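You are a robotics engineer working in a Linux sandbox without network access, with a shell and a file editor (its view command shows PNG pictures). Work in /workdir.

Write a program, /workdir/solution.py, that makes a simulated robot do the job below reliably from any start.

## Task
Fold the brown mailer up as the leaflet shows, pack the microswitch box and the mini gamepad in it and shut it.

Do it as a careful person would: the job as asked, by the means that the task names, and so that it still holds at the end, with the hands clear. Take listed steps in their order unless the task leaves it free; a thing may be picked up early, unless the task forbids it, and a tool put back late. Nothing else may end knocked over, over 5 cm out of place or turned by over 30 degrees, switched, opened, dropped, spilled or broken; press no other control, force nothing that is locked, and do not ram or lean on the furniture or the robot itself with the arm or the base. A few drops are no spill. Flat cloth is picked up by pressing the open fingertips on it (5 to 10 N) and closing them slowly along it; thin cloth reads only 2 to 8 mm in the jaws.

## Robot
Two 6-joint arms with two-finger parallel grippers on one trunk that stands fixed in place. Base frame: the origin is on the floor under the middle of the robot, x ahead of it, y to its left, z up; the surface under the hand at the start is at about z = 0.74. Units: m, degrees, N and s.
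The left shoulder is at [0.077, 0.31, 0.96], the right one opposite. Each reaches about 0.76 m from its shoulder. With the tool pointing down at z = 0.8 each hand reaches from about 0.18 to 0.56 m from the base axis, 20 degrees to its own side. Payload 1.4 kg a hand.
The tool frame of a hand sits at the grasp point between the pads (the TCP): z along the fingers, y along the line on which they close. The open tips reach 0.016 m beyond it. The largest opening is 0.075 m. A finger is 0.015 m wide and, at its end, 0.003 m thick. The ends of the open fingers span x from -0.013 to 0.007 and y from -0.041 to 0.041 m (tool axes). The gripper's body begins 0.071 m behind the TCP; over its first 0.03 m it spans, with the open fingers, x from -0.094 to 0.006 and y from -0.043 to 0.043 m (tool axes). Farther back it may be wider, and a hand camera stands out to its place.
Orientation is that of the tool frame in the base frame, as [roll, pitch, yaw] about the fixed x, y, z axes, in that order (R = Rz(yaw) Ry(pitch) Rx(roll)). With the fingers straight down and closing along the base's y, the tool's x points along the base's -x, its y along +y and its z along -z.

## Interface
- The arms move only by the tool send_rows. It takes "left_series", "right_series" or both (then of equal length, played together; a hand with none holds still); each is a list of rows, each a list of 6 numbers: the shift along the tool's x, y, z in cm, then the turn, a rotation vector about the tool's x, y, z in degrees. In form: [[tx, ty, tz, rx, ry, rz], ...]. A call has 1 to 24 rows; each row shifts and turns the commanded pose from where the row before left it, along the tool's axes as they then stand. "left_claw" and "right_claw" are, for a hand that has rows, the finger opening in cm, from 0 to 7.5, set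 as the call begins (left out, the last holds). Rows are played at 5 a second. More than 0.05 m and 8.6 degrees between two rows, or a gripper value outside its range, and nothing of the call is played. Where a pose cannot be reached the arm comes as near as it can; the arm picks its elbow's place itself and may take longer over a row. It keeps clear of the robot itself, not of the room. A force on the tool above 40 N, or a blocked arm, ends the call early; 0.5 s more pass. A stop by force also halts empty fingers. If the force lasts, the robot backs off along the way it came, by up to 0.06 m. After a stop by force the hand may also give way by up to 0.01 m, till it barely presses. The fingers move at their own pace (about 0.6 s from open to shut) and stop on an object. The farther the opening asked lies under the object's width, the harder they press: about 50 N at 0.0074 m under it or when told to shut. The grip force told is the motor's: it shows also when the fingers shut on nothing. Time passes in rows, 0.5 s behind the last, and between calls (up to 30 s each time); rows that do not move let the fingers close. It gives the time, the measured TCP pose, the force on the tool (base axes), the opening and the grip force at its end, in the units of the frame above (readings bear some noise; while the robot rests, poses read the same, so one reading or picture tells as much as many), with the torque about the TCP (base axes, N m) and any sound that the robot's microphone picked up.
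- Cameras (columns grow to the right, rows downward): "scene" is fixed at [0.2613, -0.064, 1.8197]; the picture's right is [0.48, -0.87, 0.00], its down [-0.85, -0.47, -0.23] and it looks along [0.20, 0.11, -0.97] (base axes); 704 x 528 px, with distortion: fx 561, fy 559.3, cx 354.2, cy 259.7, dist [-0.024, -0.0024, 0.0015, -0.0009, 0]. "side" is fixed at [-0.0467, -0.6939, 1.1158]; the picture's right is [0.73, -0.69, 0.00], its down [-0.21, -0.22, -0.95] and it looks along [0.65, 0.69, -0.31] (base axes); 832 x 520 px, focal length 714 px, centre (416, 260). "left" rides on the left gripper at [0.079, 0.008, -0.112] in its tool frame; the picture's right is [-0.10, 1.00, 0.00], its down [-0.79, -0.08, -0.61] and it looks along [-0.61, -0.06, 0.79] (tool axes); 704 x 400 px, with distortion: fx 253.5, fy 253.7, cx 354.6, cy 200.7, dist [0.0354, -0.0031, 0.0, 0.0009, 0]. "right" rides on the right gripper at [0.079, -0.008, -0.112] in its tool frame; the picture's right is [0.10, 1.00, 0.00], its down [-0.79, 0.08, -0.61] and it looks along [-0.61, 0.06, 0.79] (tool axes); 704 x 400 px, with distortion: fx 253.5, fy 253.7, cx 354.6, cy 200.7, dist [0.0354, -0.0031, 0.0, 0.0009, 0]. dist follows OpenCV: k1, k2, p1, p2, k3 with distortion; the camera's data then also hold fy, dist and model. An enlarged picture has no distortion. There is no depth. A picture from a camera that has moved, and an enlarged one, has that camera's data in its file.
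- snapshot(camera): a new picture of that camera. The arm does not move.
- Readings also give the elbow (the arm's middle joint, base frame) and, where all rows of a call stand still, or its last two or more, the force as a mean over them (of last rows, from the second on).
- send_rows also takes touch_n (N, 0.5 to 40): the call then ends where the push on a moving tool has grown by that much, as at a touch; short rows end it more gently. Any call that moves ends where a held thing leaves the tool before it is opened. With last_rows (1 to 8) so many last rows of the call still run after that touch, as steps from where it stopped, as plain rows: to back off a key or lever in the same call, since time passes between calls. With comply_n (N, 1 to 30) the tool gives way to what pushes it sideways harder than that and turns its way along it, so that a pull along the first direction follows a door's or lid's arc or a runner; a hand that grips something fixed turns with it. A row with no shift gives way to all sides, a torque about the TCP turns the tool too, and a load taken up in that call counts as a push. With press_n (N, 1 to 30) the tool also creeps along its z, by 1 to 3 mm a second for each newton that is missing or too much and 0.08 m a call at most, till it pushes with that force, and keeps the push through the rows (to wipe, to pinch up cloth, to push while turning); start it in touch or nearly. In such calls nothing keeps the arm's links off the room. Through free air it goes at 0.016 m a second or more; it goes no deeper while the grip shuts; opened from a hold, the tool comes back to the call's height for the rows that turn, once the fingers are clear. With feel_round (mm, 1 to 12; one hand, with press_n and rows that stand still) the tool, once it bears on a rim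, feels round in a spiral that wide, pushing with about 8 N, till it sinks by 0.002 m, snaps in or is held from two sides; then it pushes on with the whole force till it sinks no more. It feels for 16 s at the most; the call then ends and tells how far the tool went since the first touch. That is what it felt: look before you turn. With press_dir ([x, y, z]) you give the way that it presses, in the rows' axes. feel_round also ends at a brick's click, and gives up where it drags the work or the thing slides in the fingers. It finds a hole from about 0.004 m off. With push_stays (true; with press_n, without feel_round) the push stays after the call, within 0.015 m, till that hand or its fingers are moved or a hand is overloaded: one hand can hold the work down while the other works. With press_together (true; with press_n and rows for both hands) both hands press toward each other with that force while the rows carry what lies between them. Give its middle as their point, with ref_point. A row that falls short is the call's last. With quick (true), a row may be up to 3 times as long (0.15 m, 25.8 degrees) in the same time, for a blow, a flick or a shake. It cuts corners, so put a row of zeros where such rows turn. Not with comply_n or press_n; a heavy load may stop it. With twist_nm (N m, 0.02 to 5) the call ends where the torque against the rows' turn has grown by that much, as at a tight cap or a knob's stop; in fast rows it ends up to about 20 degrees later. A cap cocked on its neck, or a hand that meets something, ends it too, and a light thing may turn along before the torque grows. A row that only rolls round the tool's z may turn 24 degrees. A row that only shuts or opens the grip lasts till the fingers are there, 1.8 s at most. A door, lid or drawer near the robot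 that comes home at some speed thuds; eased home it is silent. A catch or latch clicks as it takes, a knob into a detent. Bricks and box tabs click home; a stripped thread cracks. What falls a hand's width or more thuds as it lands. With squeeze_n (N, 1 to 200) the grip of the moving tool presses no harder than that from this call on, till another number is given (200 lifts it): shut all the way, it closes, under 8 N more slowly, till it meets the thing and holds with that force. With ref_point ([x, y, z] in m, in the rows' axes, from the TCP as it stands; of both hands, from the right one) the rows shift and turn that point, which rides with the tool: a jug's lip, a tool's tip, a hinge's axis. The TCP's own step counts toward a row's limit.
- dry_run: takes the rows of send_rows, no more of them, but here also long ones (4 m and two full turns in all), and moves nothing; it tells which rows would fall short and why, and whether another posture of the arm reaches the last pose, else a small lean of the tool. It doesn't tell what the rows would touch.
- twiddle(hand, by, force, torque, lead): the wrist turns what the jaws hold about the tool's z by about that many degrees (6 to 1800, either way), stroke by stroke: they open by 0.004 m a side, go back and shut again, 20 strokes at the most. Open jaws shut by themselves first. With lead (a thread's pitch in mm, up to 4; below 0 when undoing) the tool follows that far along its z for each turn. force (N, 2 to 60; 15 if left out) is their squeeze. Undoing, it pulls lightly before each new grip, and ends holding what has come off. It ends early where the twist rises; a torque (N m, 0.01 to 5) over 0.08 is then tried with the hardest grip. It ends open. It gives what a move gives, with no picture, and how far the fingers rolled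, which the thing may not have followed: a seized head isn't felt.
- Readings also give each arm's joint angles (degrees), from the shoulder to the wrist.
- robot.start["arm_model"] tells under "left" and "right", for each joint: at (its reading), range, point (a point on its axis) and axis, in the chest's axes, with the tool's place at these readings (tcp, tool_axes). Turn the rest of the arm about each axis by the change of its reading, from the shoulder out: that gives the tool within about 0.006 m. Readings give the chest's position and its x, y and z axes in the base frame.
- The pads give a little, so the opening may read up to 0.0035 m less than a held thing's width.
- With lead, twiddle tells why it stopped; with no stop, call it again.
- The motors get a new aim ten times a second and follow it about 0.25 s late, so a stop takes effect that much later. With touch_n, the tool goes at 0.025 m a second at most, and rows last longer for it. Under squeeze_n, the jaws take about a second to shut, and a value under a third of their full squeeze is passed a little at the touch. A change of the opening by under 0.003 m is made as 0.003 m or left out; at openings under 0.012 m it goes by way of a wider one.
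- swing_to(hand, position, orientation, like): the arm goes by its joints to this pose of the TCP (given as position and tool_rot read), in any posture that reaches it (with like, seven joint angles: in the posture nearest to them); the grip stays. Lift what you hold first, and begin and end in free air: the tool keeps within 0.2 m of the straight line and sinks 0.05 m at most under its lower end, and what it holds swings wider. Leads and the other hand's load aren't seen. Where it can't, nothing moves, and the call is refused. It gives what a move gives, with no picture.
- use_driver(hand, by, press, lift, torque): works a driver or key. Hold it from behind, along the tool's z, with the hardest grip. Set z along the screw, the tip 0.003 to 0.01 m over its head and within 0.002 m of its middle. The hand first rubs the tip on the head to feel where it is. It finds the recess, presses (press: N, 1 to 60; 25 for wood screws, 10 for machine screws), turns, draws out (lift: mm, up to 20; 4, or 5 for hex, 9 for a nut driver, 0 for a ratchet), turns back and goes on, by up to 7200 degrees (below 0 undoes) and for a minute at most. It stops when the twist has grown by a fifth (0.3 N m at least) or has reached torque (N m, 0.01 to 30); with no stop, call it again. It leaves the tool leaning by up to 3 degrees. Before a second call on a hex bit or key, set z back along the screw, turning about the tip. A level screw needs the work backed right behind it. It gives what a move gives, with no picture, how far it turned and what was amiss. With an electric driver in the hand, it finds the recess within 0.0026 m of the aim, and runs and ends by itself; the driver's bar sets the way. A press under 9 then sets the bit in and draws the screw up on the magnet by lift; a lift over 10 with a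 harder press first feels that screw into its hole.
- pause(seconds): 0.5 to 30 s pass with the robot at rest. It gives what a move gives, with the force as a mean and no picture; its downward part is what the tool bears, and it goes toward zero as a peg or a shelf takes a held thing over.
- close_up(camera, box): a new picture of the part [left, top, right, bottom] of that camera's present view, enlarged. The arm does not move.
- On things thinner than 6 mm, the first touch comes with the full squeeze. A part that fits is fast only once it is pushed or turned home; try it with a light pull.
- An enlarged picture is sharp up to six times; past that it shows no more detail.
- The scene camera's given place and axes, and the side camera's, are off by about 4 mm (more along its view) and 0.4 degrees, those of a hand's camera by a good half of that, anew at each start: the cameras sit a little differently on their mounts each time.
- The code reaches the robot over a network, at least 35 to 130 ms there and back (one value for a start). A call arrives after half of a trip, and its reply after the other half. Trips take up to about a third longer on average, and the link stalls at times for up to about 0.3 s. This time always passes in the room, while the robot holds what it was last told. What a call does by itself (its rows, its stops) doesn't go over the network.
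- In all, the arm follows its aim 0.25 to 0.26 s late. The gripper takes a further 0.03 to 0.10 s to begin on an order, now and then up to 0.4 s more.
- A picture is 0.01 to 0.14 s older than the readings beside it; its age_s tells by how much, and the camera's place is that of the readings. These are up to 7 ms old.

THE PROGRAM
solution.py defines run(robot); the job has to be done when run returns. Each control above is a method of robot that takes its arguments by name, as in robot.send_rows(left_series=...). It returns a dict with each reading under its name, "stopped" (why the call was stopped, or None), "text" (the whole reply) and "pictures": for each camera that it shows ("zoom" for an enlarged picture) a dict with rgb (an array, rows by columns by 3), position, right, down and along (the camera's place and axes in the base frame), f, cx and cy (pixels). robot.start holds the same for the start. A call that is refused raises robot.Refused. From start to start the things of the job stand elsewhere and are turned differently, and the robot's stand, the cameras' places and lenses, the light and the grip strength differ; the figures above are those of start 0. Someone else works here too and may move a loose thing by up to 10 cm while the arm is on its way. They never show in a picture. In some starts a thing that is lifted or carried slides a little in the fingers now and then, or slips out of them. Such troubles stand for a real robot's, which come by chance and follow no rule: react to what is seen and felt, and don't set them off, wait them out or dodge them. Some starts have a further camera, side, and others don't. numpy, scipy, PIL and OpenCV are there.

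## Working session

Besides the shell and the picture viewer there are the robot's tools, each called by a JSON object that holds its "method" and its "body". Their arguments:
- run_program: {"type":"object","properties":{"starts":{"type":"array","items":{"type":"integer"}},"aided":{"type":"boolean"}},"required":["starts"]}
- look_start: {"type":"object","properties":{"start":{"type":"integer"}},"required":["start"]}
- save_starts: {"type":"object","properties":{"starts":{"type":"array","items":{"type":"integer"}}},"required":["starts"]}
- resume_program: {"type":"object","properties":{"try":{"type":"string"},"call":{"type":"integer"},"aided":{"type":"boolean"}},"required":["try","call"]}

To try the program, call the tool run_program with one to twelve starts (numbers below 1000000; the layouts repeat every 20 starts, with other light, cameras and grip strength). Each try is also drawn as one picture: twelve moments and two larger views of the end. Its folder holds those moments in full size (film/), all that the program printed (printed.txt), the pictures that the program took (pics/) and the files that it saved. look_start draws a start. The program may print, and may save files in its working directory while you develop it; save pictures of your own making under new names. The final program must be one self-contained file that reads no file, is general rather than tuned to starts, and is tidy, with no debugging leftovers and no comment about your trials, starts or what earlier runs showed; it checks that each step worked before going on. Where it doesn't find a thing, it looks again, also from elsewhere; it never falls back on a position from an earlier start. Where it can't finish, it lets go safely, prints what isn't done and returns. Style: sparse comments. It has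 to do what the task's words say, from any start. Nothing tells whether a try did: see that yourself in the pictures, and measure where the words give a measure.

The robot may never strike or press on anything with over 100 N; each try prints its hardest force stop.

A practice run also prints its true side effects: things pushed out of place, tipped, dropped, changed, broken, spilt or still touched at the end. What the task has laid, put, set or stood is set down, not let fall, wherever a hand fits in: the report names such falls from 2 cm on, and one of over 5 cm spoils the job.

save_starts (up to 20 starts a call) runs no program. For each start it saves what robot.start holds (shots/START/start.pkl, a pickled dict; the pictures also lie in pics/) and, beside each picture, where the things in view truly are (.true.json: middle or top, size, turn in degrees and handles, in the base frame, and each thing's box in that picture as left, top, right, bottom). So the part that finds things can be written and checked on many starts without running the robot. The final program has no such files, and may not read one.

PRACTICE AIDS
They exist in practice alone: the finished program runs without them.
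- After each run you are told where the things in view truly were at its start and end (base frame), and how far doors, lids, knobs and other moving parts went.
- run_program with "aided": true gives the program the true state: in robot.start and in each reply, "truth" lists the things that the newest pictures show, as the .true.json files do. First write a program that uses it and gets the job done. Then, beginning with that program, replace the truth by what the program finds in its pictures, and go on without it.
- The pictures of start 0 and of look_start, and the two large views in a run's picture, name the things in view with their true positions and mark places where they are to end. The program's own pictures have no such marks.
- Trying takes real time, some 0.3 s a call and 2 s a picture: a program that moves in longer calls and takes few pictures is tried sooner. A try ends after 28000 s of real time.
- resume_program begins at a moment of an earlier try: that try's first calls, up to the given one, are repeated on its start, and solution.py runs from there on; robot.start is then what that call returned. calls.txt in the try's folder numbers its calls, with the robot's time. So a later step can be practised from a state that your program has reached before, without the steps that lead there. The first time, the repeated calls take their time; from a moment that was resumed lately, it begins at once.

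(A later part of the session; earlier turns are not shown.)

```bash
cd /workdir; cat prog/4_hands.py prog/5_job.py
```

```text
class Hands:
    """Both hands at work on the mailer, whose pose and hinge angles are kept up to date."""

    def __init__(self, robot):
        self.rig = Rig(robot)
        self.pose, self.angles = None, {}
        self.bias = dict.fromkeys(HANDS, ZERO)
        self.holder = self.hold = self.anchor = None
        self.carrying = None

    def angle(self, name):
        return self.angles.get(name, 0)

    def command(self, hand, touch, pose=None):
        pose = self.pose if pose is None else pose
        Q = about_z(pose[2])
        point = placed(pose, touch.point + self.bias[hand])
        return self.rig.arms[hand].command(point, Q @ touch.R, Q @ touch.force, touch.at)

    def tip(self, hand, at=TIP):
        return (self.rig.tip(hand, at) - placed(self.pose, ZERO)) @ about_z(self.pose[2])

    def together(self, ways, step=8, trim=0, **options):
        """Follow each hand's touches. With `trim`, that share of the last miss is made up for in later moves."""
        self.rig.move({h: [self.command(h, touch) for touch in way] for h, way in ways.items()}, step, **options)
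        self.follow()
        for hand, way in ways.items():
            bias = self.bias[hand] + trim * (way[-1].point - self.tip(hand, way[-1].at))
            self.bias[hand] = bias * min(1, 25 / (np.linalg.norm(bias) + 1e-9))

    def go(self, hand, *way, step=8, claw=None, trim=0):
        self.together({hand: way}, step, trim, claws=None if claw is None else {hand: claw})

    def fly(self, hand, *way, step=30, claw=None):
        self.bias[hand] = ZERO
        self.go(hand, *way, step=step, claw=claw)

    def rest(self, *hands):
        """Hover beside the mailer, out of the scene camera's way, with the hand's camera on it."""
        square = [*self.pose[:2], SQUARE]
        self.bias.update(dict.fromkeys(hands, ZERO))
        self.rig.move({h: [self.command(h, Touch((SIDE[h] * 225, -50, 135), tool(SIDE[h] * 90, SIDE[h] * 90, 35)), square)]
                       for h in hands})

    def station(self, hands, x=300, y=360, z=960):
        self.rig.move({h: [self.rig.arms[h].command(np.array([x, -SIDE[h] * y, z]), DOWN)] for h in hands},
                      claws=dict.fromkeys(hands, 75))

    def press(self, hand, spot, R, force, high):
        """Pin the flat card to the table under a fingertip."""
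        touch = Touch((*spot, 4), R)
        self.fly(hand, touch.beside(0, 0, high), touch.beside(0, 0, 8), claw=0)
        self.go(hand, touch.pushing(0, 0, -6), step=4)
        touch = Touch(self.tip(hand), R)
        self.together({hand: [touch.pushing(*force)]}, 5, swing=3)
        return touch

    def attach(self, hand, R):
        """From now on the mailer goes where this hand takes it."""
        self.holder, self.hold = hand, Touch(self.tip(hand), R)
        self.bias[hand] = ZERO
        foot, (p, R) = self.hold.point * [1, 1, 0], self.rig.pose(hand)
        self.anchor = foot, R.T @ (placed(self.pose, foot) - p), self.pose[2] - bearing(R[:, 1])

    def follow(self):
        if self.holder:
            (p, R), (foot, at, yaw) = self.rig.pose(self.holder), self.anchor
            yaw = wrap(yaw + bearing(R[:, 1]))
            self.pose = np.array([*(p + R @ at - about_z(yaw) @ foot)[:2], yaw])

    def bear_down(self, force, step=6):
        self.go(self.holder, self.hold.pushing(0, 0, -force), step=step)

    def let_go(self):
        hand, hold, self.holder = self.holder, self.hold, None
        self.go(hand, hold, step=12)
        self.rig.grip(hand, 30)
        self.fly(hand, hold.beside(0, -10, 55), hold.beside(SIDE[hand] * 110, -20, 85), step=20)
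        self.rest(hand)

    def look(self, *hinges):
        """Measure the mailer's pose and these hinge angles."""
        centre = placed(self.pose, (0, 40, 40))
        cams = [self.rig.picture('scene', centre, 560)] + [self.rig.picture(h) for h in HANDS]
        self.pose, self.angles = measure(cams, self.pose, self.angles, hinges)
        if self.holder:
            self.attach(self.holder, self.hold.R)

    def back_off(self):
        """After a move that went wrong, take the hands that hold nothing straight up and aside."""
        for hand in HANDS:
            if hand != self.holder:
                self.rig.aim[hand] = self.rig.reading(hand)
                self.rig.grip(hand, max(self.rig.width(hand), 12))
                here = Touch(self.tip(hand), about_z(self.pose[2]).T @ self.rig.pose(hand)[1])
                away = here.beside(*(-50 * here.R[:, 2]))
                self.fly(hand, away, away.beside(SIDE[hand] * 50, 0, 20), step=15)
                self.rest(hand)
FRONT, REAR = np.array([0, -1, 0]), np.array([0, 1, 0])


def swing(x, R, at, angle, radius, inward=0, onward=0, z=0):
    """A touch on the base and front wall while they are tipped up about the back crease."""
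    c, s = polar(angle)
    force = np.array([0, inward * c + onward * s, onward * c - inward * s])
    return Touch(np.array([x, BACK - radius * c, z + radius * s]), R, force, at)


class Job(Hands):
    def survey(self):
        """Find the flat blank, and calibrate arms and cameras on its outline."""
        rig = self.rig
        self.station(HANDS)
        self.pose = self.find_blank()
        views = [rig.raw_picture('scene', placed(self.pose, (0, 70, 0)), 520)]
        x, y, _ = placed(self.pose, (0, 30, 0))
        for ahead, aside, z, heading, toward, lean in ((100, 230, 884, 30, 0, 0), (80, 190, 866, 10, 45, 30),
                                                       (160, 260, 847, 50, 90, 35), (220, 280, 885, 100, 90, 15),
                                                       (200, 180, 865, 130, 20, 20)):
            goals = {h: rig.arms[h].command(np.array([max(x, 340) / 2 + ahead, y - s * aside, z]),
                                            about_z(SQUARE) @ tool(s * heading, s * toward, lean))
                     for h, s in SIDE.items()}
            ways = {h: [goal] * 2 for h, goal in goals.items() if goal.margin > 2}
            if ways:
                rig.move(ways)
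                views += [rig.raw_picture(h) for h in ways]
        self.pose = calibrate(rig, views, self.pose)
        self.station(HANDS)

    def drag(self, goal):
        """Slide the flat blank to `goal` under two pressing fingertips."""
        rig, start = self.rig, self.pose
        ahead = np.clip(330 - min(start[0], goal[0]), -20, 85)
        across = about_z(wrap(goal[2] - start[2]) / 2)
        spots = {h: across @ [s * 85, 0, 4] + [0, ahead, 0] for h, s in SIDE.items()}

        def reach(hand, point, force=ZERO):
            return rig.arms[hand].command(point, about_z(SQUARE) @ tool(SIDE[hand] * 40, SIDE[hand] * 75, 22), force)

        rig.move({h: [reach(h, placed(start, spots[h] + [0, 0, z])) for z in (70, 12)] for h in HANDS},
                 claws=dict.fromkeys(HANDS, 0))
        rig.move({h: [reach(h, placed(start, spots[h]), (0, 0, -4))] for h in HANDS}, 4)
        spots = {h: self.tip(h) for h in HANDS}
        for share in (.5, 1, 1):
            ways = {}
            for h in HANDS:
                to = placed(start + share * (goal - start), spots[h])
                gap = (to - rig.tip(h)) * [1, 1, 0]
                ways[h] = [reach(h, to, 3 * gap / max(np.linalg.norm(gap), 8) - [0, 0, 4])]
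            rig.move(ways, 8)
        for z, step in ((0, 6), (60, 30)):
            rig.move({h: [reach(h, rig.tip(h) + [0, 0, z])] for h in HANDS}, step)
        self.pose = goal
        self.rest(*HANDS)
        self.look()

    def lift_edge(self, push):
        """Take the front edge up by the friction of one finger pad, which leaves the back crease a little bent."""
        R = tool(90, 0, 11)
        at = jaw(R, 30, FRONT)
        edge = Touch((36, -120, 0), R, ZERO, at)
        self.fly('right', edge.beside(0, -2, 40), edge.beside(0, 0, 10))
        self.go('right', edge.pushing(0, 0, -3), step=4)
        z = self.tip('right', at)[2]
        self.go('right', edge.beside(0, 12, z).pushing(0, 5, -2), step=4)
        radius = BACK - self.tip('right', at)[1]
        self.go('right', *[swing(36, R, at, a, radius, push, onward, z)
                           for a, onward in ((0, -1), (10, 1.5), (20, 2.2), (28, 2.2), (36, 2.2))])
        self.angles.update(base=32, front=6)
        self.look('base')
        lifted = self.angle('base') > 18
        if lifted:
            self.go('right', *[swing(36, R, at, a, radius, inward, onward, z)
                               for a, inward, onward in ((30, 5, 1), (20, 2, 0), (20, -3, 0))], step=15)
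        self.angles.update(base=6 * lifted, front=0)
        return lifted

    def tip_base(self, push):
        """Pin the back wall, and tip the base up until it stays clear of the table."""
        self.fly('right', Touch((36, -105, 70), tool(90, 0, 11)), claw=30)
        pin = self.press('left', (-18, 100), tool(-90, -85, 38), (1, -2, -15), 66)
        if self.angle('base') > 4 or self.lift_edge(push):
            R, start = tool(90, 55, 30), self.angle('base')
            at = jaw(R, 9, REAR, 0, 3)
            self.fly('right', swing(38, R, at, start + 16, 162).beside(0, -20, 0), claw=0)
            self.fly('right', swing(38, R, at, start, 162).beside(0, -10, 0), step=12)
            self.go('right', *[swing(38, R, at, a, 162, 4, min(2.2, (a - start) / 10))
                               for a in np.linspace(start, 75, 7)], step=12)
            self.go('right', *[swing(38, R, at, a, 162, 2, 1) for a in (65, 50, 40)],
                    swing(38, R, at, 35, 162).beside(0, -45, 0), step=15)
            self.angles['base'] = 29
        self.rest('right')
        self.go('left', pin.pushing(0, 0, -4), step=10)
        self.look('base')
        pin = Touch(self.tip('left'), pin.R)
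        pull = min(0, self.crease_x - self.pose[0]) if self.angle('base') > 18 else 0
        if pull < -8:
            self.go('left', pin.beside(0, pull, 0).pushing(0, -3, -4))
            self.pose = self.pose + [pull, 0, 0]
            pin = Touch(self.tip('left'), pin.R)
        self.fly('left', pin, pin.beside(0, 0, 70), pin.beside(-150, -40, 130), step=20)
        self.rest('left')
        self.look('base')

    def crease_back(self):
        """Pin the lid and lay the base right over, so that the back crease comes to rest near square."""
        R = tool(90, 60, 30)
        edge, face = jaw(R, 9, REAR, 0, 3), jaw(R, 4, REAR)
        self.fly('left', Touch((-150, 170, 130), tool(-90, -80, 38)))
        pin = self.press('left', (-40, 243), tool(-90, -80, 38), (0, -1, -12), 35)
        start = self.angle('base')
        self.fly('right', swing(45, R, edge, start, 162).beside(20, -20, 40), claw=0)
        self.go('right', swing(45, R, edge, start, 162).beside(0, -10, 0),
                *[swing(45, R, edge, a, 162, 3, a / 35) for a in (40, 50, 65, 80) if a > start], step=12)
        self.go('right', *[swing(45, R, face, a, r, 0, force) for a, r, force in
                           ((92, 146, 2.4), (105, 140, 2.4), (115, 122, 2.9), (124, 100, 3.5), (132, 88, 4))], step=12)
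        self.go('right', *[swing(45, R, face, a, 88, -2, force) for a, force in ((138, 5), (143, 7))])
        self.rig.wait(8)
        clear = swing(45, R, face, 65, 150)
        self.go('right', *[swing(45, R, face, a, r, 0, force) for a, r, force in
                           ((135, 88, 4), (122, 105, 2), (110, 130, 1), (95, 146, .5), (80, 146, 0))],
                clear, clear.beside(60, -25, 20), step=15)
        self.fly('left', pin, pin.beside(0, 0, 30), pin.beside(-150, -70, 150), pin.beside(-200, -220, 170), step=20)
        self.rest(*HANDS)
        self.angles.update(base=82, lid=11)
        self.look('base', 'lid')

    def stand_walls(self):
        """Pinch the front wall and bring the base down: the front wall folds up and the back wall rises."""
        start, R = self.angle('base'), tool(-90, -90, 36)

        def grasp(radius, angle, beyond=0):
            Q = about_x(90 - angle)
            return Touch(swing(-40, R, TIP, angle, radius, z=1.5).point + Q @ [0, 0, beyond], Q @ R)

        def lowered(angle):
            Q = about_x((90 - start) * angle / start)
            return Touch(grasp(103, angle).point + Q @ [0, 0, 24], Q @ R, np.array([0, 0, -6]))

        self.fly('left', grasp(205, start).beside(-110, -10, 0), grasp(205, start), grasp(175, start), claw=45)
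        self.fly('left', grasp(127, start), step=20)
        self.pinch('left')
        self.go('left', *[lowered(a) for a in np.linspace(start, 0, 9)[1:]], step=10)
        self.angles.update(base=0, front=89, back=start - 11)
        self.attach('left', R)
        self.bear_down(13)
        self.look('back', 'lid')

    def pinch(self, hand):
        self.rig.grip(hand, 0, squeeze_n=200)
        if not .8 < self.rig.width(hand) < 7:
            raise Failed(f'the {hand} hand missed the card')

    def slide(self, goal):
        """Slide the held mailer along the table."""
        start, touch = self.pose, self.hold.pushing(0, 0, -2)
        way = [self.command(self.holder, touch, start + u * (np.array(goal) - start)) for u in (0, .25, .5, .75, 1, 1)]
        self.rig.move({self.holder: way}, 15, 4)
        self.follow()

    def hold_front(self, hand):
        """Take the mailer by its front wall, then free the other hand."""
        s = SIDE[hand]
        touch = Touch((s * 40, -50, 34), tool(s * 90, s * 90, 36))
        self.fly(hand, touch.beside(s * 50, 0, 56), touch.beside(s * 20, 0, 36), touch, claw=35)
        self.pinch(hand)
        self.go(hand, Touch(self.tip(hand), touch.R).pushing(0, 0, -13), step=6)
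        if self.holder:
            self.let_go()
        self.attach(hand, touch.R)
        self.look()

    def fold_flap(self, hand, name, touch, top, approach, leave):
        """Push an ear or a wing round well past square, as the card springs about half way back."""
        s, start = SIDE[hand], self.angle(name)
        first = touch(start, 0)
        normal = fold({**self.angles, name: start})[name][0][:, 2]
        first = first.beside(*(-11 * normal))
        self.fly(hand, *[first.beside(s * x, y, z) for x, y, z in approach], first, claw=0)
        for angles in np.array_split(np.linspace(start, top, 9), 4):
            self.go(hand, *[touch(a, 1) for a in angles], trim=.3)
        self.fly(hand, *[touch(a, 0) for a in np.linspace(top - 20, .38 * top, 5)], step=15)
        self.fly(hand, *[touch(.38 * top, 0).beside(s * x, y, z) for x, y, z in leave])
        self.rest(hand)
        self.angles[name] = .54 * top
        self.look(name)

    def fold_back_ear(self, hand):
        s, name = SIDE[hand], f'{hand} back ear'
        table = ((0, -30, 60, 58, 40, self.angle('back')), (45, -30, 60, 58, 36, 86), (90, -15, 40, 52, 33, 86),
                 (125, 0, 15, 50, 33, 78), (160, 0, 0, 55, 33, 64), (180, 0, 0, 55, 33, 58))

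        def touch(angle, share):
            heading, toward, lean, radius, back = blend(table, angle)
            return contact(name, {'back': back, name: angle}, (s * (EAR_X + radius), BACK + 22),
< truncated lines 296-310 >
... back wall up; it then springs back only a little."""
        s, name = SIDE[hand], f'{hand} back ear'
        ear = min(self.angle(name), 90)

        def touch(back):
            point = on(name, {'back': back, name: ear}, (s * (EAR_X + 24), BACK + 35))
            return Touch(point, about_x(back - 90) @ about_z(s * (90 - ear)) @ tool(0, 0, 45))

        first = touch(self.angle('back'))
        self.fly(hand, first.beside(*(-85 * first.R[:, 2])), first.beside(*(-45 * first.R[:, 2])), claw=26)
        self.fly(hand, first, step=15)
        self.pinch(hand)
        self.go(hand, *[touch(a) for a in np.linspace(self.angle('back'), 101, 5)], step=6)
        self.rig.wait(10)
        self.rig.grip(hand, 18)

    def pinch_ears(self, hand):
        """Take both ears of one side in one grip, so that one hand keeps the front and back walls upright.

        The front wall is leaned out as far as the back wall sags; both rise as the grip goes down to the floor.
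        """
        holder, y, extra = self.holder, 6, 1.5
        self.draw_back_up(hand)
        for _ in range(5):
            self.look('back')
            seat, drop = Touch((SIDE[hand] * (EAR_X + 1), y, 6), tool(0, 0, 32)), 89 - self.angle('back') + extra
            first, hold = seat.leaning_out(BACK, drop), self.hold.pushing(0, 0, -10)
            self.go(holder, hold.leaning_out(-BACK, 1.1 * drop), step=6)
            self.go(hand, first.beside(0, 0, 10), first, trim=.7)
            self.go(hand, first, trim=.5)
            self.go(hand, first)
            self.pinch(hand)
            shares = (.75, .5, .25, 0, 0)
            self.together({hand: [seat.leaning_out(BACK, u * drop).pushing(0, 0, -14 * min(1, 1.5 - u)) for u in shares],
                           holder: [hold.leaning_out(-BACK, 1.1 * u * drop - 1) for u in shares]}, 6)
            self.go(holder, self.hold, step=12)
            self.rig.grip(holder, 30)
            self.angles.update(front=88, back=88)
            self.look('front', 'back')
            front, back = self.angle('front'), self.angle('back')
            if front > 85 and 85.5 < back < 91.5:
                self.let_go()
                return self.attach(hand, seat.R)
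            y, extra = (y - 2.5, extra) if front <= 85 else (y + (back < 84) * 2, extra + np.clip(88.5 - back, -2, 2))
            self.go(hand, seat)
            self.rig.grip(hand, 18)
            self.fly(hand, seat.beside(0, 0, 16), step=10)
            self.pinch(holder)
            self.bear_down(10)
            self.angles.update(front=89, back=81)
        raise Failed('the front and back walls could not be held upright')

    def roll(self, hand):
        """Raise a side wall and roll it over the ears, ending with the jaws astride it."""
        s, holder = SIDE[hand], self.holder
        outer, top, inner = (f'{hand} {name}' for name in ('outer', 'top', 'inner'))

        def leaning(aside, ahead):
            return turn([0, s * aside, 0]) @ tool(0, 0, ahead)

        def touch(raised, rolled, reach, aside, ahead, width, force, y=-12):
            t = contact(inner, {outer: raised, top: rolled / 2, inner: rolled / 2}, (s * (INNER_X + reach), y),
                        leaning(aside, ahead), 1, width, np.array([-s, 0, 0]))
            return t.pushing(*force * unit(t.force))

        low = Touch((s * 235, -30, 8), leaning(48, 0))
        self.fly(hand, low.beside(0, 0, 52), low, claw=0)
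        self.go(holder, self.hold.pushing(0, 0, -4), self.hold.beside(0, 0, 26), step=10)
        self.go(hand, low.beside(-s * 35, 0, -2))
        self.go(hand, *[touch(a, 0, 44, 48, 0, 0, 1.5, -30) for a in (8, 16)])
        self.go(holder, self.hold.pushing(0, 0, -4), self.hold.pushing(0, 0, -16), step=10)
        self.go(hand, *[touch(a, 0, 44, 48, a / 3, 0, 1.8, a / 4 - 30) for a in (25, 35, 45, 60)], step=10)
        self.go(hand, touch(68, 0, 28, 42, 24, 0, 2), touch(72, 0, 15, 35, 28, 0, 2), step=10)
        self.rig.grip(hand, 45)
        for stage in (((88, 8, 30, 33, 3), (90, 25, 34, 30, 4), (90, 45, 36, 25, 4)),
                      ((90, 70, 38, 22, 5), (90, 90, 38, 20, 5)), ((90, 105, 38, 15, 5), (90, 120, 38, 10, 5))):
            self.go(hand, *[touch(*row[:4], 30, 45, row[4]) for row in stage])
        wall = Touch((s * 85, -12, 22), leaning(0, 30))
        self.go(hand, *[wall.beside(-s * 17, 0, z).pushing(0, 0, -2) for z in (13, 0)])
        self.go(hand, *[wall.beside(-s * 10, 0, 0)] * 2, claw=30)

    def seat(self, hand):
        """Squeeze the rolled wall and tip the grip inward, so that the inner pad draws the tab down into its slot."""
        s, clicks = SIDE[hand], self.rig.clicks
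        wall = Touch((s * 85, -7, 30), tool(0, 0, 42), ZERO, np.array([0, 0, 5.]))
        self.go(hand, wall.beside(-s * 10, 0, 0))
        self.go(hand, *[wall.pushing(0, 0, -2)] * 3, step=4, claw=8)
        for tilt in (0, 5, 10, 13, 17):
            if tilt < 15 or self.rig.clicks == clicks:
                self.go(hand, Touch(self.tip(hand, wall.at), turn([0, -s * tilt, 0]) @ wall.R, ZERO, wall.at).pushing(0, 0, -13))
        self.go(hand, wall, step=12)
        self.go(hand, wall, wall, claw=30 if self.rig.clicks > clicks else 60)
        self.fly(hand, wall.beside(0, -12, 58), wall.beside(s * 95, -12, 78), step=20)
        self.rest(hand)
        self.angles.update({f'{hand} {name}': 90 for name in ('outer', 'top', 'inner', 'front ear', 'back ear')})
        self.look(f'{hand} outer', 'back', 'lid')
        return self.rig.clicks > clicks

    def pick(self, thing, hand):
        rig, arm = self.rig, self.rig.arms[hand]
        x, y, yaw = self.find(thing)
        R = max((about_z(yaw + k) @ DOWN for k in (0, 180)), key=lambda R: arm.command(np.array([x, y, 840]), R).margin)

        def at(z):
            return arm.command(np.array([x, y, TABLE + z]), R)

        rig.move({hand: [at(110), at(40)]}, claws={hand: 75})
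        rig.move({hand: [at(4)] * 2}, 12)
        height = rig.tip(hand)[2] - TABLE
        rig.grip(hand, 0, squeeze_n=20)
        rig.grip(hand, 0)
        if abs(rig.width(hand) - thing.size[1]) > 5:
            raise Failed(f'the {thing.name} was missed')
        self.carrying = hand
        return at, height

    def put_aside(self, thing, hand, spot):
        rig = self.rig
        at, height = self.pick(thing, hand)
        rig.move({hand: [at(18)]}, 8)
        R = rig.pose(hand)[1]
        way = [rig.arms[hand].command(np.array([*spot, TABLE + z]), R) for z in (18, height - 1, 110)]
        rig.move({hand: way[:1]}, 20)
        rig.move({hand: way[1:2]}, 6)
        rig.grip(hand, 75, squeeze_n=200)
        self.carrying = None
        rig.move({hand: way[2:]})

    def pack(self, thing, hand, floor):
        """Turn the tray toward this hand, and set the thing down in its middle on what lies `floor` high."""
        rig, s = self.rig, SIDE[hand]
        if not self.holder:
            self.hold_front(hand)
        self.slide((self.tray_x, 0, SQUARE - s * 28))
        self.let_go()
        at, height = self.pick(thing, hand)
        rig.move({hand: [at(max(z for z in (80, 100, 130, 160, 180) if at(z).margin > 2))]}, 20)
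        self.look()
        spot = Touch((s * 4, 1, floor + height), tool(s * 90, 0, 4))
        over = Touch((s * 4, -1, 72), spot.R)
        self.fly(hand, over.beside(s * 220, -8, 108), over.beside(s * 120, -18, 103), over.beside(s * 30, -18, 38),
                 over.beside(0, -1, 8))
        self.go(hand, over, step=12, trim=.7)
        self.go(hand, spot.beside(0, 0, 14), step=10)
        self.go(hand, spot.beside(0, 0, 3), spot.pushing(0, 0, -2), step=5)
        self.go(hand, spot, spot, claw=thing.size[1] + 7)
        self.carrying = None
        self.go(hand, spot.beside(0, 0, 25), over.beside(0, -2, 13), step=12)
        self.fly(hand, over.beside(s * 40, -18, 28), over.beside(s * 130, -28, 28))
        rig.grip(hand, 35, squeeze_n=200)
        self.rest(hand)
        self.look()

    def fold_wing(self, hand):
        s, name = SIDE[hand], f'{hand} wing'
        table = ((0, -30, 60, 58), (45, -30, 60, 58), (90, -15, 40, 52), (125, 0, 20, 55), (160, 0, 20, 60))

        def touch(angle, share):
            heading, toward, lean = blend(table, angle)
            return contact(name, {'back': 90, name: angle}, (s * (WING_X + 36), 170),
                           tool(s * heading, s * toward, lean), 55 * share)

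        self.fold_flap(hand, name, touch, 178, ((70, -30, 20), (35, 2, 5)), ((30, 0, 10), (60, -50, 10)))

    def lower_lid(self):
        """Lead the lid down by its tuck until the wings are inside; it springs back to a slope."""
        start, R = self.angle('lid'), tool(90, 90, 25)

        def held(lid, force=0, spot=(25, 236)):
            return Touch(on('tuck', {'back': 90, 'lid': lid}, spot), about_x(lid) @ R).pushing(0, 0, -force)

        def under_jaw(lid, width):
            Q = about_x(48) @ R
            return Touch(on('tuck', {'back': 90, 'lid': lid}, (25, 236), 0), Q, np.array([0, 0, -2]), jaw(Q, width, REAR))

        first = held(start)
        self.fly('right', first.beside(120, -30, 10), first.beside(70, -5, 45), held(start, 0, (45, 280)), claw=36)
        self.fly('right', first, step=15)
        self.pinch('right')
        self.go('right', *[held(lid, 3) for lid in np.linspace(start, 48, 7)])
        for lid, width in ((50, 12), (54, 22), (60, 32)):
            self.go('right', *[under_jaw(lid, width)] * 2, step=12, claw=width)
        self.go('right', under_jaw(70, 32), under_jaw(82, 32))
        self.go('right', under_jaw(66, 32), under_jaw(50, 32), step=12)
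        clear = under_jaw(50, 32).beside(*(-48 * under_jaw(50, 32).R[:, 2]))
        self.fly('right', clear, clear.beside(80, 0, 10), step=15)
        self.rest('right')
        self.angles['lid'] = 50
        self.look('lid')

    def backstop(self, force=0):
        return Touch(np.array([0, 56, 46]), about_x(-18) @ tool(-90, -90, 46)).pushing(0, -force, -.3 * force)

    def against_backstop(self, touches, step=8, trim=0):
        """The right hand works on the tuck, touch by touch if trimmed, while the left holds against it."""
        for way in [[touch] for touch in touches] if trim else [touches]:
            self.together({'right': way, 'left': [self.backstop(max(0, .8 * touch.force[1])) for touch in way]}, step, trim)

    def set_backstop(self):
        stop = self.backstop()
        self.fly('left', stop.beside(-130, 20, 70), stop.beside(-20, 18, 15), stop.beside(0, 10, 0), claw=0)
        self.go('left', stop, step=5)

    def clear_backstop(self):
        stop = self.backstop()
        self.fly('left', stop.beside(0, 14, 0), stop.beside(-40, 18, 20), stop.beside(-140, 15, 80), step=20)
        self.rest('left')

    @staticmethod
    def tuck_face(lid, tuck, moment=0, reach=42):
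        R = about_x(np.interp(lid + tuck, (90, 170), (20, 35))) @ tool(90, 90, 38)
        return contact('tuck', {'back': 90, 'lid': lid, 'tuck': tuck}, (-3, LID_END + reach), R, moment)

    @staticmethod
    def tuck_edge(lid, tuck, lean=0, force=0):
        point, R = on('tuck', {'back': 90, 'lid': lid, 'tuck': tuck}, (0, TUCK_END)), about_x(lean) @ tool(90, 90, 38)
        return Touch(point, R, force * unit([0, BACK, 62] - point), jaw(R, 12.5, REAR, -9, -6))

    def bend_tuck(self):
        """Start the tuck's crease over the edge of the front wall."""
        face = self.tuck_face
        first = face(self.angle('lid') - 4, self.angle('tuck'))
        self.set_backstop()
        self.fly('right', first.beside(60, -20, 30), first.beside(0, 0, 8), claw=0)
        self.against_backstop([face(60, 0, 30), face(75, 0, 50), face(87, 3, 60)], 12)
        self.against_backstop([face(86, 20, 250), face(86, 40, 300), face(86, 50, 300)])
        self.against_backstop([face(80, 35), face(65, 28), face(52, 24)], 12)
        self.fly('right', face(52, 24).beside(0, -30, 8))
        self.leave_tuck(lid=54, tuck=22)

    def leave_tuck(self, **expected):
        self.rest('right')
        self.clear_backstop()
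        self.angles.update(expected)
        self.look('lid', 'tuck')

    def crease_tuck(self):
        """Push the tuck's free edge toward the lid's hinge, which folds it without shutting the lid."""
        lid, tuck, edge = self.angle('lid'), self.angle('tuck'), self.tuck_edge
        first = edge(lid, tuck)
        self.set_backstop()
        self.fly('right', first.beside(60, -25, 20), first.beside(0, -15, 0), claw=0)
        self.against_backstop([edge(np.interp(a, (tuck, 100), (lid, 47)), a, np.interp(a, (50, 120), (-3, 10)),
                                    np.interp(a - tuck, (0, 12, 25, 90), (1, 5, 7, 5)))
                               for a in (tuck + 2, 35, 46, 57, 68, 78, 88, 97, 106, 114) if a > tuck], trim=.6)
        self.bias.update(dict.fromkeys(HANDS, ZERO))
        self.against_backstop([edge(47, 95, 5, 1.5), edge(50, 62, 5)])
        self.fly('right', edge(50, 62, 5).beside(0, -14, 0), edge(50, 62, 5).beside(60, -25, 20))
        self.leave_tuck(lid=49, tuck=60)

    def shut(self):
        """With the jaws open, one fingertip keeps the tuck folded in while the other presses the lid down."""
        lid, tuck, width, R = self.angle('lid'), self.angle('tuck'), 41, about_x(20) @ tool(90, 90, 28)
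        near, far = jaw(R, width, FRONT, 5), jaw(R, width, REAR, 5)

        def on_tuck(lid, angle, reach=32):
            angles = {'back': 90, 'lid': lid, 'tuck': angle}
            force = fold(angles)['tuck'][0][:, 2] * 2.2 * max(0, angle - tuck) / reach
            return Touch(on('tuck', angles, (0, LID_END + reach), 0), R, force, near)

        def on_both(lid, angle):
            Q, t = fold({'back': 90, 'lid': lid})['lid']
            reaches = np.arange(20., 46)
            touches = [on_tuck(lid, angle, reach) for reach in reaches]
            touch = min(touches, key=lambda touch: abs((touch.point + R @ (far - near) - t) @ Q[:, 2]))
            return touch.pushing(*touch.force + Q[:, 2] * (lid - 48) / 8)

        def on_lid(lid, force):
            return Touch(on('lid', {'back': 90, 'lid': lid}, (0, 186), 0), R, np.array([0, 0, -force]), far)

        first = on_tuck(lid, tuck)
        self.set_backstop()
        self.fly('right', first.beside(80, -10, 45), first.beside(0, 0, 25), claw=width)
        self.go('right', first.beside(0, -3, 8), trim=.8)
        self.against_backstop([on_tuck(*state) for state in np.linspace((lid, tuck + 5), (52, 108), 4)]
                              + [on_both(*state) for state in ((54, 112), (58, 112), (62, 111), (66, 108), (70, 104))], trim=.6)
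        self.bias.update(dict.fromkeys(HANDS, ZERO))
        self.together({'right': [on_lid(*row) for row in ((72, 3), (78, 3), (84, 4), (90, 6), (90, 12))],
                       'left': [self.backstop().beside(0, 6, 0)]}, 6)
        self.rig.wait(3)
        self.fly('right', on_lid(90, 0), on_lid(90, 0).beside(20, -10, 70), on_lid(90, 0).beside(140, -10, 90), step=15)
        self.leave_tuck(lid=90, tuck=90)
```

```bash
cd /workdir; cat prog/dev.py prog/aided.py prog/x.py mk.py show.sh; ls tmp | head -100; cat tmp/dry.py; cat tmp/v0.py tmp/v2.py tmp/v3.py
```

```text
import pickle,base64,traceback,sys
np.set_printoptions(precision=1, suppress=True, linewidth=200)
LOG=open('log.txt','w')
def log(*a): print(*a,file=LOG,flush=True)
def short(n):
    n=n[13:].replace('lid wing','wing').replace('wall top','top').replace(' wall','').replace(' flap','')
    return n
def abbr(n): return ''.join(w[0] for w in n.split()).upper() if ' ' in n else n
class Spy:
    def __init__(s,robot,n): s.r=robot; s.start=robot.start; s.n=n; s.Refused=robot.Refused; s.T={}; s.said={}; s.note(robot.start)
    def note(s,r):
        s.fresh={t['name']:t for t in r.get('truth',[])}; s.T.update(s.fresh)
        x=[l for l in r['text'].split('\n') if not l.startswith(('t:','left_','right_','chest','left joints allow','right joints allow','stops so far'))]
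        if not r.get('pictures') and x: log('   >>',' / '.join(x)[:300])
    def __getattr__(s,k):
        def call(**a):
            r=getattr(s.r,k)(**a); s.n+=1; s.note(r); return r
        return call
    def angles(s):
        a={short(n):t['now'] for n,t in s.T.items() if 'now' in t}; m=s.T.get('brown mailer')
        if m and m['tilt']>2 and a.get('front',0)<60: a['base']=m['tilt']; a['back']=a.get('back',0)-m['tilt']
        else: a['base']=0
        return a
    def pose(s):
        m=s.T['brown mailer']; yaw=m['yaw']; c=1e3*np.array(m['centre'][:2])
        if m['tilt']>2:
            b=s.T['brown mailer back wall']; yaw=bearing(b['axis']) if 'brown mailer back wall' in s.fresh else yaw
            return np.array([*(c-polar(yaw+90)*51.5*(1-np.cos(np.radians(m['tilt'])))),yaw])
        P=[(t['pivot'],PANELS[short(n)].pivot) for n,t in s.fresh.items() if 'now' in t and PANELS[short(n)].parent in('base',None)]
        if len(P)>=3:
            a=np.array([complex(*p[0][:2]) for p in P]); b=np.array([complex(*p[1][:2]) for p in P]); y=np.degrees(np.angle(np.sum((a-a.mean())*np.conj(b-b.mean()))))
            yaw=np.clip(y,yaw-.5,yaw+.5)
        return np.array([*c,yaw])
    def show(s,full=False):
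        if 'brown mailer' not in s.T: return ''
        a={k:round(v) for k,v in s.angles().items()}; d={k:v for k,v in a.items() if abs(v-s.said.get(k,0))>=2 or full and v}; s.said.update(d); p=s.pose()
        t=' |%.0f %.0f %.0f'%tuple(p) if full or np.abs(p-s.said.get('p',0)).max()>2.5 else ''
        if t: s.said['p']=p
        return ' '.join('%s=%d'%(abbr(k),v) for k,v in sorted(d.items()))+t
def save(job,tag):
    rig=job.rig
    st=dict(T=rig.robot.T,n=rig.robot.n,aim={h:tuple(a) for h,a in rig.aim.items()},err={h:rig.arms[h].error for h in HANDS},scene_error=rig.scene_error,scene=dict(rig.scene.__dict__,rgb=0,brown=0,light=0),
            job={k:(tuple(v) if isinstance(v,Touch) else v) for k,v in job.__dict__.items() if k!='rig'})
    pickle.dump(st,open(f'ck_{rig.robot.n}.pkl','wb')); log('==',rig.robot.n,tag,'t%.0f'%rig.last['t'],rig.robot.show())
def begin(robot):
    st=pickle.loads(base64.b64decode(STATE)) if STATE else None
    spy=Spy(robot,st['n'] if st else 0)
    if st: spy.start=dict(spy.start,pictures={'scene':dict(rgb=np.zeros((4,4,3),'u1'),position=ZERO,right=ZERO,down=ZERO,along=ZERO,f=1,cx=0,cy=0)})
    job=Job(spy); rig=job.rig
    if st:
        spy.T={**st['T'],**spy.T}; rig.aim={h:Command(*a) for h,a in st['aim'].items()}; rig.scene_error=st['scene_error']; job.__dict__.update(st['job']); rig.scene.__dict__.update(st['scene'])
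        if job.hold: job.hold=Touch(*job.hold)
        for h in HANDS: rig.arms[h].error=st['err'][h]
        if job.holder and len(job.anchor)==2: job.attach(job.holder,job.hold.R)
    return job
_together=Hands.together
def together(self,ways,*a,**k):
    _together(self,ways,*a,**k); f=sys._getframe(1)
    while f.f_code.co_name in('go','fly','against_backstop','bear_down'): f=f.f_back
    out=[]
    for h,w in ways.items():
        e=w[-1].point-self.tip(h,w[-1].at)
        out.append('%s(%d %d %d)e(%d %d %d)F(%d %d %d)w%.0f'%(h[0],*np.round(w[-1].point),*np.round(e),*np.round(-about_z(self.pose[2]).T@self.rig.last[h+'_ft_force']),self.rig.width(h)))
    log(' ',f.f_code.co_name,*out,self.rig.robot.show())
Hands.together=together
def record(job,cams,tag,**more):
    spy=job.rig.robot; D=[dict(c.__dict__,brown=0,light=0,rgb=cv2.imencode('.jpg',c.rgb,[1,97])[1]) for c in cams]
    pickle.dump(dict(cams=D,tag=tag,prior=(job.pose,dict(job.angles)),true=(spy.pose() if spy.T else None,spy.angles()),T=spy.T,shift=getattr(job,'shift',0),holder=job.holder,**more),open(f'look_{spy.n:03d}.pkl','wb'))
def see(job,cam='side',p=(0,0,60),size=400):
    c=job.side; u=c.project(placed(job.pose,p)); h=np.array([1.6,1])*size*c.focal[0]/c.depth(placed(job.pose,p))/3.2
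    job.rig.robot.close_up(camera='side',box=[int(v) for v in (*np.maximum(u-h,0),*np.minimum(u+h,c.size))])
Thing=namedtuple('Thing','name size')
SWITCH,PAD=Thing('microswitch box',(84,52,17)),Thing('mini gamepad',(110,48,17))
def look(self,*hinges):
    spy=self.rig.robot; cams=[self.rig.picture('scene',placed(self.pose,(0,40,40)),560)]+[self.rig.picture(h) for h in HANDS]
    record(self,cams,sys._getframe(1).f_code.co_name,hinges=hinges)
    self.pose=spy.pose()+self.shift; self.angles.update({h:spy.angles().get(h,0) for h in hinges})
    if self.holder: self.attach(self.holder,self.hold.R)
Hands.look=look
Job.find_blank=lambda s:(record(s,[s.rig.picture('scene')],'blank'),s.rig.robot.pose())[1]
def find(self,thing):
    record(self,[self.rig.picture('scene')],'find',thing=thing.name); t=self.rig.robot.T[thing.name]
    return (*(1e3*np.array(t['centre'][:2])+self.shift[:2]),t['yaw'])
Job.find=find
def steps(job):
    def survey(): job.survey(); job.shift=job.pose-job.rig.robot.pose(); log('shift',job.shift)
    def place():
        spy=job.rig.robot; edge=1e3*spy.T['mailer leaflet']['centre'][0]-592 if 'mailer leaflet' in spy.T else 250; log('edge',edge)
        job.crease_x=max(345,edge+65); job.tray_x=400; goal=np.array([max(335,edge+137),0,-90.])
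        for thing,h in ((SWITCH,'right'),(PAD,'left')):
            x,y,_=job.find(thing)
            if abs(y)<310: job.put_aside(thing,h,(min(x,430),np.sign(y)*340)); job.station([h])
        for _ in range(3):
            if np.all(abs(job.pose-goal)<(8,15,4)): break
            job.drag(goal)
    def t1():
        for push in (7,9,6):
            job.tip_base(push)
            if job.angle('base')>18: return
        raise Failed('t1')
    def shift(): job.slide((420,0,-90)); job.bear_down(13); job.look('back','lid')
    def check(ok):
        if not ok: raise Failed('no click')
    def swing_back(): job.hold_front('left'); job.slide((400,0,-90)); job.bear_down(10); job.look()
    return [('survey',survey),('place',place),('t1',t1),('t2',job.crease_back),('t3',job.stand_walls),('shift',shift),
      ('RBE',lambda:job.fold_back_ear('right')),('RFE',lambda:job.fold_front_ear('right')),('frontR',lambda:job.hold_front('right')),
      ('LBE',lambda:job.fold_back_ear('left')),('LFE',lambda:job.fold_front_ear('left')),('ears',lambda:job.pinch_ears('left')),('rollR',lambda:check(job.roll('right') or job.seat('right'))),('frontR',lambda:job.hold_front('right')),('rollL',lambda:job.roll('left')),('seatL',lambda:check(job.seat('left'))),
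      ('packR',lambda:job.pack(SWITCH,'right',3)),('packL',lambda:job.pack(PAD,'left',20)),('square',swing_back),
      ('RW',lambda:job.fold_wing('right')),('frontR',lambda:job.hold_front('right')),('LW',lambda:job.fold_wing('left')),('free',lambda:(job.let_go(),job.look('lid'))),
      ('lid',job.lower_lid),('bend',job.bend_tuck),('crease',job.crease_tuck),('shut',job.shut)]
def run(robot):
    job=begin(robot)
    if not STATE and 'side' in robot.start['pictures']: job.side=dict(Camera('side',robot.start['pictures']['side']).__dict__,rgb=0,brown=0,light=0)
    S=steps(job)
    try:
        for k in range(getattr(job,'k',0),len(S)):
            S[k][1](); job.k=k+1; save(job,S[k][0])
            if S[k][0]==UNTIL: break
    except Exception: log('ERR',repr(sys.exc_info()[1]),[(f.name,f.lineno) for f in traceback.extract_tb(sys.exc_info()[2])][1:])
    log('end',job.rig.robot.show(True))
def steps(job):
    self=job; hand='left'; s=SIDE[hand]
    def A(t):
        a=job.rig.robot.angles(); p=on(hand+' inner',a,(s*214,0))
        log('   **',t,'o %.1f t %.1f i %.1f tab x %.2f z %.2f'%(a[hand+' outer'],a[hand+' top'],a[hand+' inner'],abs(p[0]),p[2]),'tip',self.tip(hand),'w%.1f g%.0f'%(self.rig.width(hand),self.rig.last[hand+'_finger_force']),self.rig.clicks)
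    def a(): self.roll(hand); A('rolled')
    def b():
        wall=Touch((s*85,-18,32),tool(0,0,30),ZERO,np.array([0,0,5.]))
        self.go(hand,*[wall.pushing(0,0,-2)]*3,step=4,claw=8); A('clamp')
        for d in (0,4,8,12,16):
            self.go(hand,Touch(self.tip(hand,wall.at),turn([0,-s*d,0])@wall.R,ZERO,wall.at).pushing(0,0,-13)); A('tilt %d'%d)
    return [(0,0)]*14+[('a',a),('b',b)]
import sys,glob,base64,pickle,subprocess,os
# mk.py extra[,extra..]|- [run call] [until=step]   -> solution.py
A=[a for a in sys.argv[1:] if '=' not in a]; O=dict(a.split('=') for a in sys.argv[1:] if '=' in a); st=''
if len(A)>1:
    d=glob.glob(f'runs/{int(A[1]):03d}_*')[0]; st=base64.b64encode(open(f'{d}/ck_{A[2]}.pkl','rb').read()).decode(); print(os.path.basename(d),'call',A[2])
s='\n\n'.join(open(f).read() for f in sorted(glob.glob('prog/[1-9]_*.py')))
if A[0]!='-': s+='\n\n'+''.join(open(f'prog/{n}.py').read() for n in ['dev']+A[0].split(','))+f'\nUNTIL={O.get("until")!r}\nSTATE="{st}"\n'
open('solution.py','w').write(s)
subprocess.run(['python3','-c',"import runpy; runpy.run_path('/workdir/solution.py')"],cwd='/tmp')
# show.sh [-v] [n]: logs of the last n runs
v=0; [ "$1" = -v ] && { v=1; shift; }
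for d in $(ls -d runs/* | tail -${1:-1}); do echo "## $d"; if [ $v = 1 ]; then cut -c1-150 $d/log.txt; else grep -E '^[^ ]|>>' $d/log.txt | cut -c1-260 | sed -E 's/^== //' | tr '\n' ';'; echo; fi; done
a.png
b.png
c1.py
cal.py
cal2.py
cal_out.pkl
clr.py
dry.py
geo.py
geo2.py
ikt.py
looks.py
m.py
opt.py
reach.py
rect.py
rect2.py
scenes0.png
scenes1.png
st.py
t.py
top.py
v0.py
v1.py
v2.py
v3.py
# offline run of solution.py (aided build) with an ideal robot. usage: dry.py [edge=250] [from=step] [to=step]
import sys,os,pickle,traceback
os.chdir('/tmp'); O=dict(a.split('=') for a in sys.argv[1:])
exec(compile(open('/workdir/solution.py').read(),'solution.py','exec'))
from scipy.spatial import cKDTree
log=lambda *a:None; st=pickle.load(open('/workdir/shots/7/start.pkl','rb'))
def seg(a,b,r):
    a,b=np.array(a,float),np.array(b,float); n=int(np.linalg.norm(b-a)/max(4,r*.5))+2
    return np.c_[np.linspace(a,b,n),np.full(n,r)]
def cloud(arm,tcp,R,w):
    F=FINGER[::3]; F=np.r_[F+[0,w/2,0],(F+[0,w/2,0])*[1,-1,1]]
    P={'finger':np.c_[F,np.zeros(len(F))],'body':np.array([(x,y,z,0) for x in np.linspace(-94,6,10) for y in np.linspace(-1,1,9)*max(40,w/2+23) for z in (-62,-80)]),
       'motor':seg((-44,0,-100),(-44,0,-175),30),'cam':np.r_[seg((-15,0,-105),(70,0,-118),9),[[85,0,-118,24]]]}
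    P={k:np.c_[v[:,:3]@R.T+tcp,v[:,3]] for k,v in P.items()}
    q,m=arm.inverse(tcp,R); _,_,pts,ax=arm.forward(q); c=tcp+R@[-44,0,-166]; out=ax[4]*np.sign(ax[4]@(pts[4]-c))
    P['j5']=np.r_[seg(c+out*40,c+out*70,34),seg(c+out*60,pts[3]+out*30,28)]; P['j4']=seg(pts[3]-ax[3]*20,pts[3]+ax[3]*20,36); P['fore']=seg(pts[3],pts[2],38)
    return P,m
GRID={}
for n,p in PANELS.items():
    P=p.outline; g=np.stack(np.meshgrid(np.arange(P[:,0].min(),P[:,0].max(),4),np.arange(P[:,1].min(),P[:,1].max(),4)),-1).reshape(-1,2)
    g=g[[cv2.pointPolygonTest(P,(float(a),float(b)),False)>=0 for a,b in g]]; GRID[n]=np.r_[np.c_[g,np.full(len(g),1.5)],EDGES[n][0]]
class Fake:
    start=dict(st,truth=[],text=''); Refused=Exception; n=0
    T={'mailer leaflet':{'centre':[(float(O.get('edge',250))+592)/1e3]}}
    def show(s,*a): return ''
    def __getattr__(s,k): return lambda **a:dict(Fake.start,pictures={},stopped=None)
class C2(Command): pass
cmd=Arm.command
def command(s,point,R,force=ZERO,at=TIP):
    c=C2(*cmd(s,point,R,force,at)); c.true=(point-R@at,R); return c
Arm.command=command
TRUE={}; W={'left':0,'right':0}; OUT={}; ON=[False]; LAST=[None]
def names(): return [(f.name,f.lineno) for f in traceback.extract_stack() if f.filename=='solution.py']
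def warn(key,v):
    k=('/'.join(f'{n}:{l}' for n,l in names() if n not in('together','go','fly','<lambda>','<listcomp>','against_backstop')),key); OUT[k]=min(OUT.get(k,1e9),v)
def move(s,ways,step=0,swing=0,claws=None,**o):
    W.update(claws or {}); free=any(n in('fly','rest','station') for n,_ in names())
    if ON[0] and free:
        T=fold(job.angles); K={n:cKDTree(placed(job.pose,X@T[n][0].T+T[n][1])) for n,X in GRID.items()}
    for i in range(max(map(len,ways.values()))):
        old=dict(TRUE)
        for h,w in ways.items():
            x=w[min(i,len(w)-1)]; s.aim[h]=x
            if hasattr(x,'true'): TRUE[h]=x.true
            if x.margin<5 and ON[0]: warn(f'{h[0]} p{i} margin',x.margin)
        if len(TRUE)==2 and len(old)==2 and ON[0]:
            C={h:cloud(s.arms[h],*s.aim[h][:2],W[h])[0] for h in TRUE}
            best=min(((np.linalg.norm(a[:,None,:3]-b[None,:,:3],axis=2)-a[:,None,3]-b[None,:,3]).min(),k,l) for k,a in C['left'].items() for l,b in C['right'].items() for a,b in [(a[::5] if len(a)>200 else a,b[::5] if len(b)>200 else b)])
            if best[0]<30: warn('CMD arms %s-%s'%best[1:],best[0])
            for u in ((.25,.5,.75,1) if free else (1,)):
                C={}
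                for h in TRUE:
                    p=old[h][0]+u*(TRUE[h][0]-old[h][0]); R=old[h][1]@turn(u*turn_of(old[h][1].T@TRUE[h][1])); C[h],m=cloud(s.arms[h],p,R,W[h])
                    if h not in ways: continue
                    if m<2 and u<1: warn(f'{h[0]} p{i} via',m)
                    for k,v in C[h].items():
                        if k!='finger' and (v[:,2]-v[:,3]).min()<TABLE+10: warn(f'{h[0]} {k} table',(v[:,2]-v[:,3]).min()-TABLE)
                        d=np.hypot(np.maximum(v[:,0]-150,0),np.maximum(v[:,2]-TABLE-175,0))-v[:,3]
                        if d.min()<5: warn(f'{h[0]} {k} chest',d.min())
                        if free and (k!='finger' or u in(.25,.5,.75)):
                            for n,t in K.items():
                                d=(t.query(v[:,:3],distance_upper_bound=60)[0]-v[:,3]).min()-1.5
                                if d<(8 if k!='finger' else 3): warn(f'{h[0]} p{i} {k}-{abbr(n)}',d)
                best=min(((np.linalg.norm(a[:,None,:3]-b[None,:,:3],axis=2)-a[:,None,3]-b[None,:,3]).min(),k,l) for k,a in C['left'].items() for l,b in C['right'].items() for a,b in [(a[::5] if len(a)>200 else a,b[::5] if len(b)>200 else b)])
                if best[0]<15: warn('arms %s-%s'%best[1:],best[0])
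Rig.move=move; Rig.pose=lambda s,h:TRUE.get(h,s.aim[h][:2]); Rig.width=lambda s,h:W[h]; Hands.look=lambda s,*a:(s.holder and s.attach(s.holder,s.hold.R),s.angles.update(back=81) if sys._getframe(1).f_code.co_name in('pinch_ears','fold_flap') and a!=('front','back') and not s.angle('right outer') else 0)
Job.pinch=lambda s,h:W.update({h:3}); Hands.together=_together
Job.find=lambda s,t:(420,-340,20) if t is SWITCH else (420,340,100)
_grip=Rig.grip
def grip(s,h,w,**o): W[h]=50 if o.get('squeeze_n')==20 or (w==0 and W[h]==50) else w
Rig.grip=grip
_seat=Job.seat; Job.seat=lambda s,*a:_seat(s,*a) or True
job=Job(Fake()); job.pose=np.array([380,0,-85.]); job.station(HANDS)
for name,f in steps(job)[1:]:
    ON[0]=ON[0] or name==O.get('from','place'); f()
    for (a,b),v in OUT.items(): print(name,a,b,'%.0f'%v)
    OUT.clear()
    if name==O.get('to'): break
import sys,pickle,glob,json,os
sys.argv=sys.argv[:1]+sys.argv[1:]
for f in sorted(glob.glob('/workdir/prog/[1-5]_*.py')): exec(compile(open(f).read(),f,'exec'))
np.set_printoptions(precision=1,suppress=True,linewidth=200); log=lambda *a:None
def shot(n):
    st=pickle.load(open(f'/workdir/shots/{n}/start.pkl','rb')); T=json.load(open(glob.glob(f'/workdir/shots/{n}/pics/*scene.true.json')[0]))
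    return st,T
def tile(ims,cols,name='/workdir/tmp/a.png'):
    h=max(i.shape[0] for i in ims); w=max(i.shape[1] for i in ims); ims=[np.pad(i,((0,h-i.shape[0]+2),(0,w-i.shape[1]+2),(0,0))) for i in ims]; ims+=[ims[0]*0]*(-len(ims)%cols)
    cv2.imwrite(name,np.vstack([np.hstack(ims[i:i+cols]) for i in range(0,len(ims),cols)])[...,::-1])
exec(open('/workdir/tmp/v0.py').read())
def load(f):
    L=pickle.load(open(f,'rb')); cams=[]
    for d in L['cams']:
        c=Camera(d['name'],dict(rgb=cv2.imdecode(d['rgb'],1),position=d['position']/1e3,right=d['axes'][:,0],down=d['axes'][:,1],along=d['axes'][:,2],f=d['focal'][0],fy=d['focal'][1],cx=d['centre'][0],cy=d['centre'][1],dist=d['dist']))
        for k in ('mount','joints','sag'):
            if k in d: setattr(c,k,d[k])
        cams.append(c)
    L['cams']=cams; return L
exec(open('/workdir/tmp/v2.py').read())
F=sorted(glob.glob('/workdir/runs/081_start0/look_*.pkl')); print([(f[-7:-4],pickle.load(open(f,'rb'))['tag']) for f in F])
ims=[]
for k in sys.argv[1].split(','):
    L=load(f'/workdir/runs/081_start0/look_{k}.pkl'); ims.append(np.hstack([cv2.resize(c.rgb,(int(c.size[0]*300/c.size[1]),300),interpolation=cv2.INTER_AREA) for c in L['cams']]))
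tile(ims,1)
```

```bash
cd /workdir; sed -n 190,215p prog/5_job.py; python3 tmp/v3.py 053,085,161,395
```

```text
    def fold_back_ear(self, hand):
        s, name = SIDE[hand], f'{hand} back ear'
        table = ((0, -30, 60, 58, 40, self.angle('back')), (45, -30, 60, 58, 36, 86), (90, -15, 40, 52, 33, 86),
                 (125, 0, 15, 50, 33, 78), (160, 0, 0, 55, 33, 64), (180, 0, 0, 55, 33, 58))

        def touch(angle, share):
            heading, toward, lean, radius, back = blend(table, angle)
            return contact(name, {'back': back, name: angle}, (s * (EAR_X + radius), BACK + 22),
                           tool(s * heading, s * toward, lean), 45 * share)

        self.fold_flap(hand, name, touch, 176, ((45, 0, 70), (35, 0, 5)), ((30, 0, 20), (60, -30, 70)))

    def fold_front_ear(self, hand):
        s, name = SIDE[hand], f'{hand} front ear'

        def touch(angle, share):
            R = about_x(np.interp(angle, (110, 170), (0, -18))) @ tool(s * 90, s * 90, 40)
            return contact(name, {'front': 90, name: angle}, (s * (EAR_X + 34), -BACK - 28), R, 45 * share)

        self.fold_flap(hand, name, touch, 172, ((20, 0, 70),), ((30, -10, 10), (80, 0, 40)))

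    def draw_back_up(self, hand):
        """Pinch a back ear and turn it down, which stands the back wall up; it then springs back only a little."""
        s, name = SIDE[hand], f'{hand} back ear'
        ear = min(self.angle(name), 90)

[('002', 'blank'), ('019', 'find'), ('020', 'find'), ('031', 'drag'), ('042', 'drag'), ('053', 'lift_edge'), ('063', 'tip_base'), ('069', 'tip_base'), ('085', 'crease_back'), ('093', 'stand_walls'), ('098', 'shift'), ('109', 'fold_flap'), ('120', 'fold_flap'), ('130', 'hold_front'), ('141', 'fold_flap'), ('152', 'fold_flap'), ('161', 'pinch_ears'), ('172', 'pinch_ears'), ('202', 'seat'), ('212', 'hold_front'), ('238', 'seat'), ('244', 'find'), ('252', 'pack'), ('265', 'pack'), ('271', 'hold_front'), ('277', 'find'), ('285', 'pack'), ('297', 'pack'), ('303', 'hold_front'), ('308', 'swing_back'), ('319', 'fold_flap'), ('329', 'hold_front'), ('340', 'fold_flap'), ('347', '<lambda>'), ('361', 'lower_lid'), ('374', 'leave_tuck'), ('395', 'leave_tuck'), ('417', 'leave_tuck')]
```

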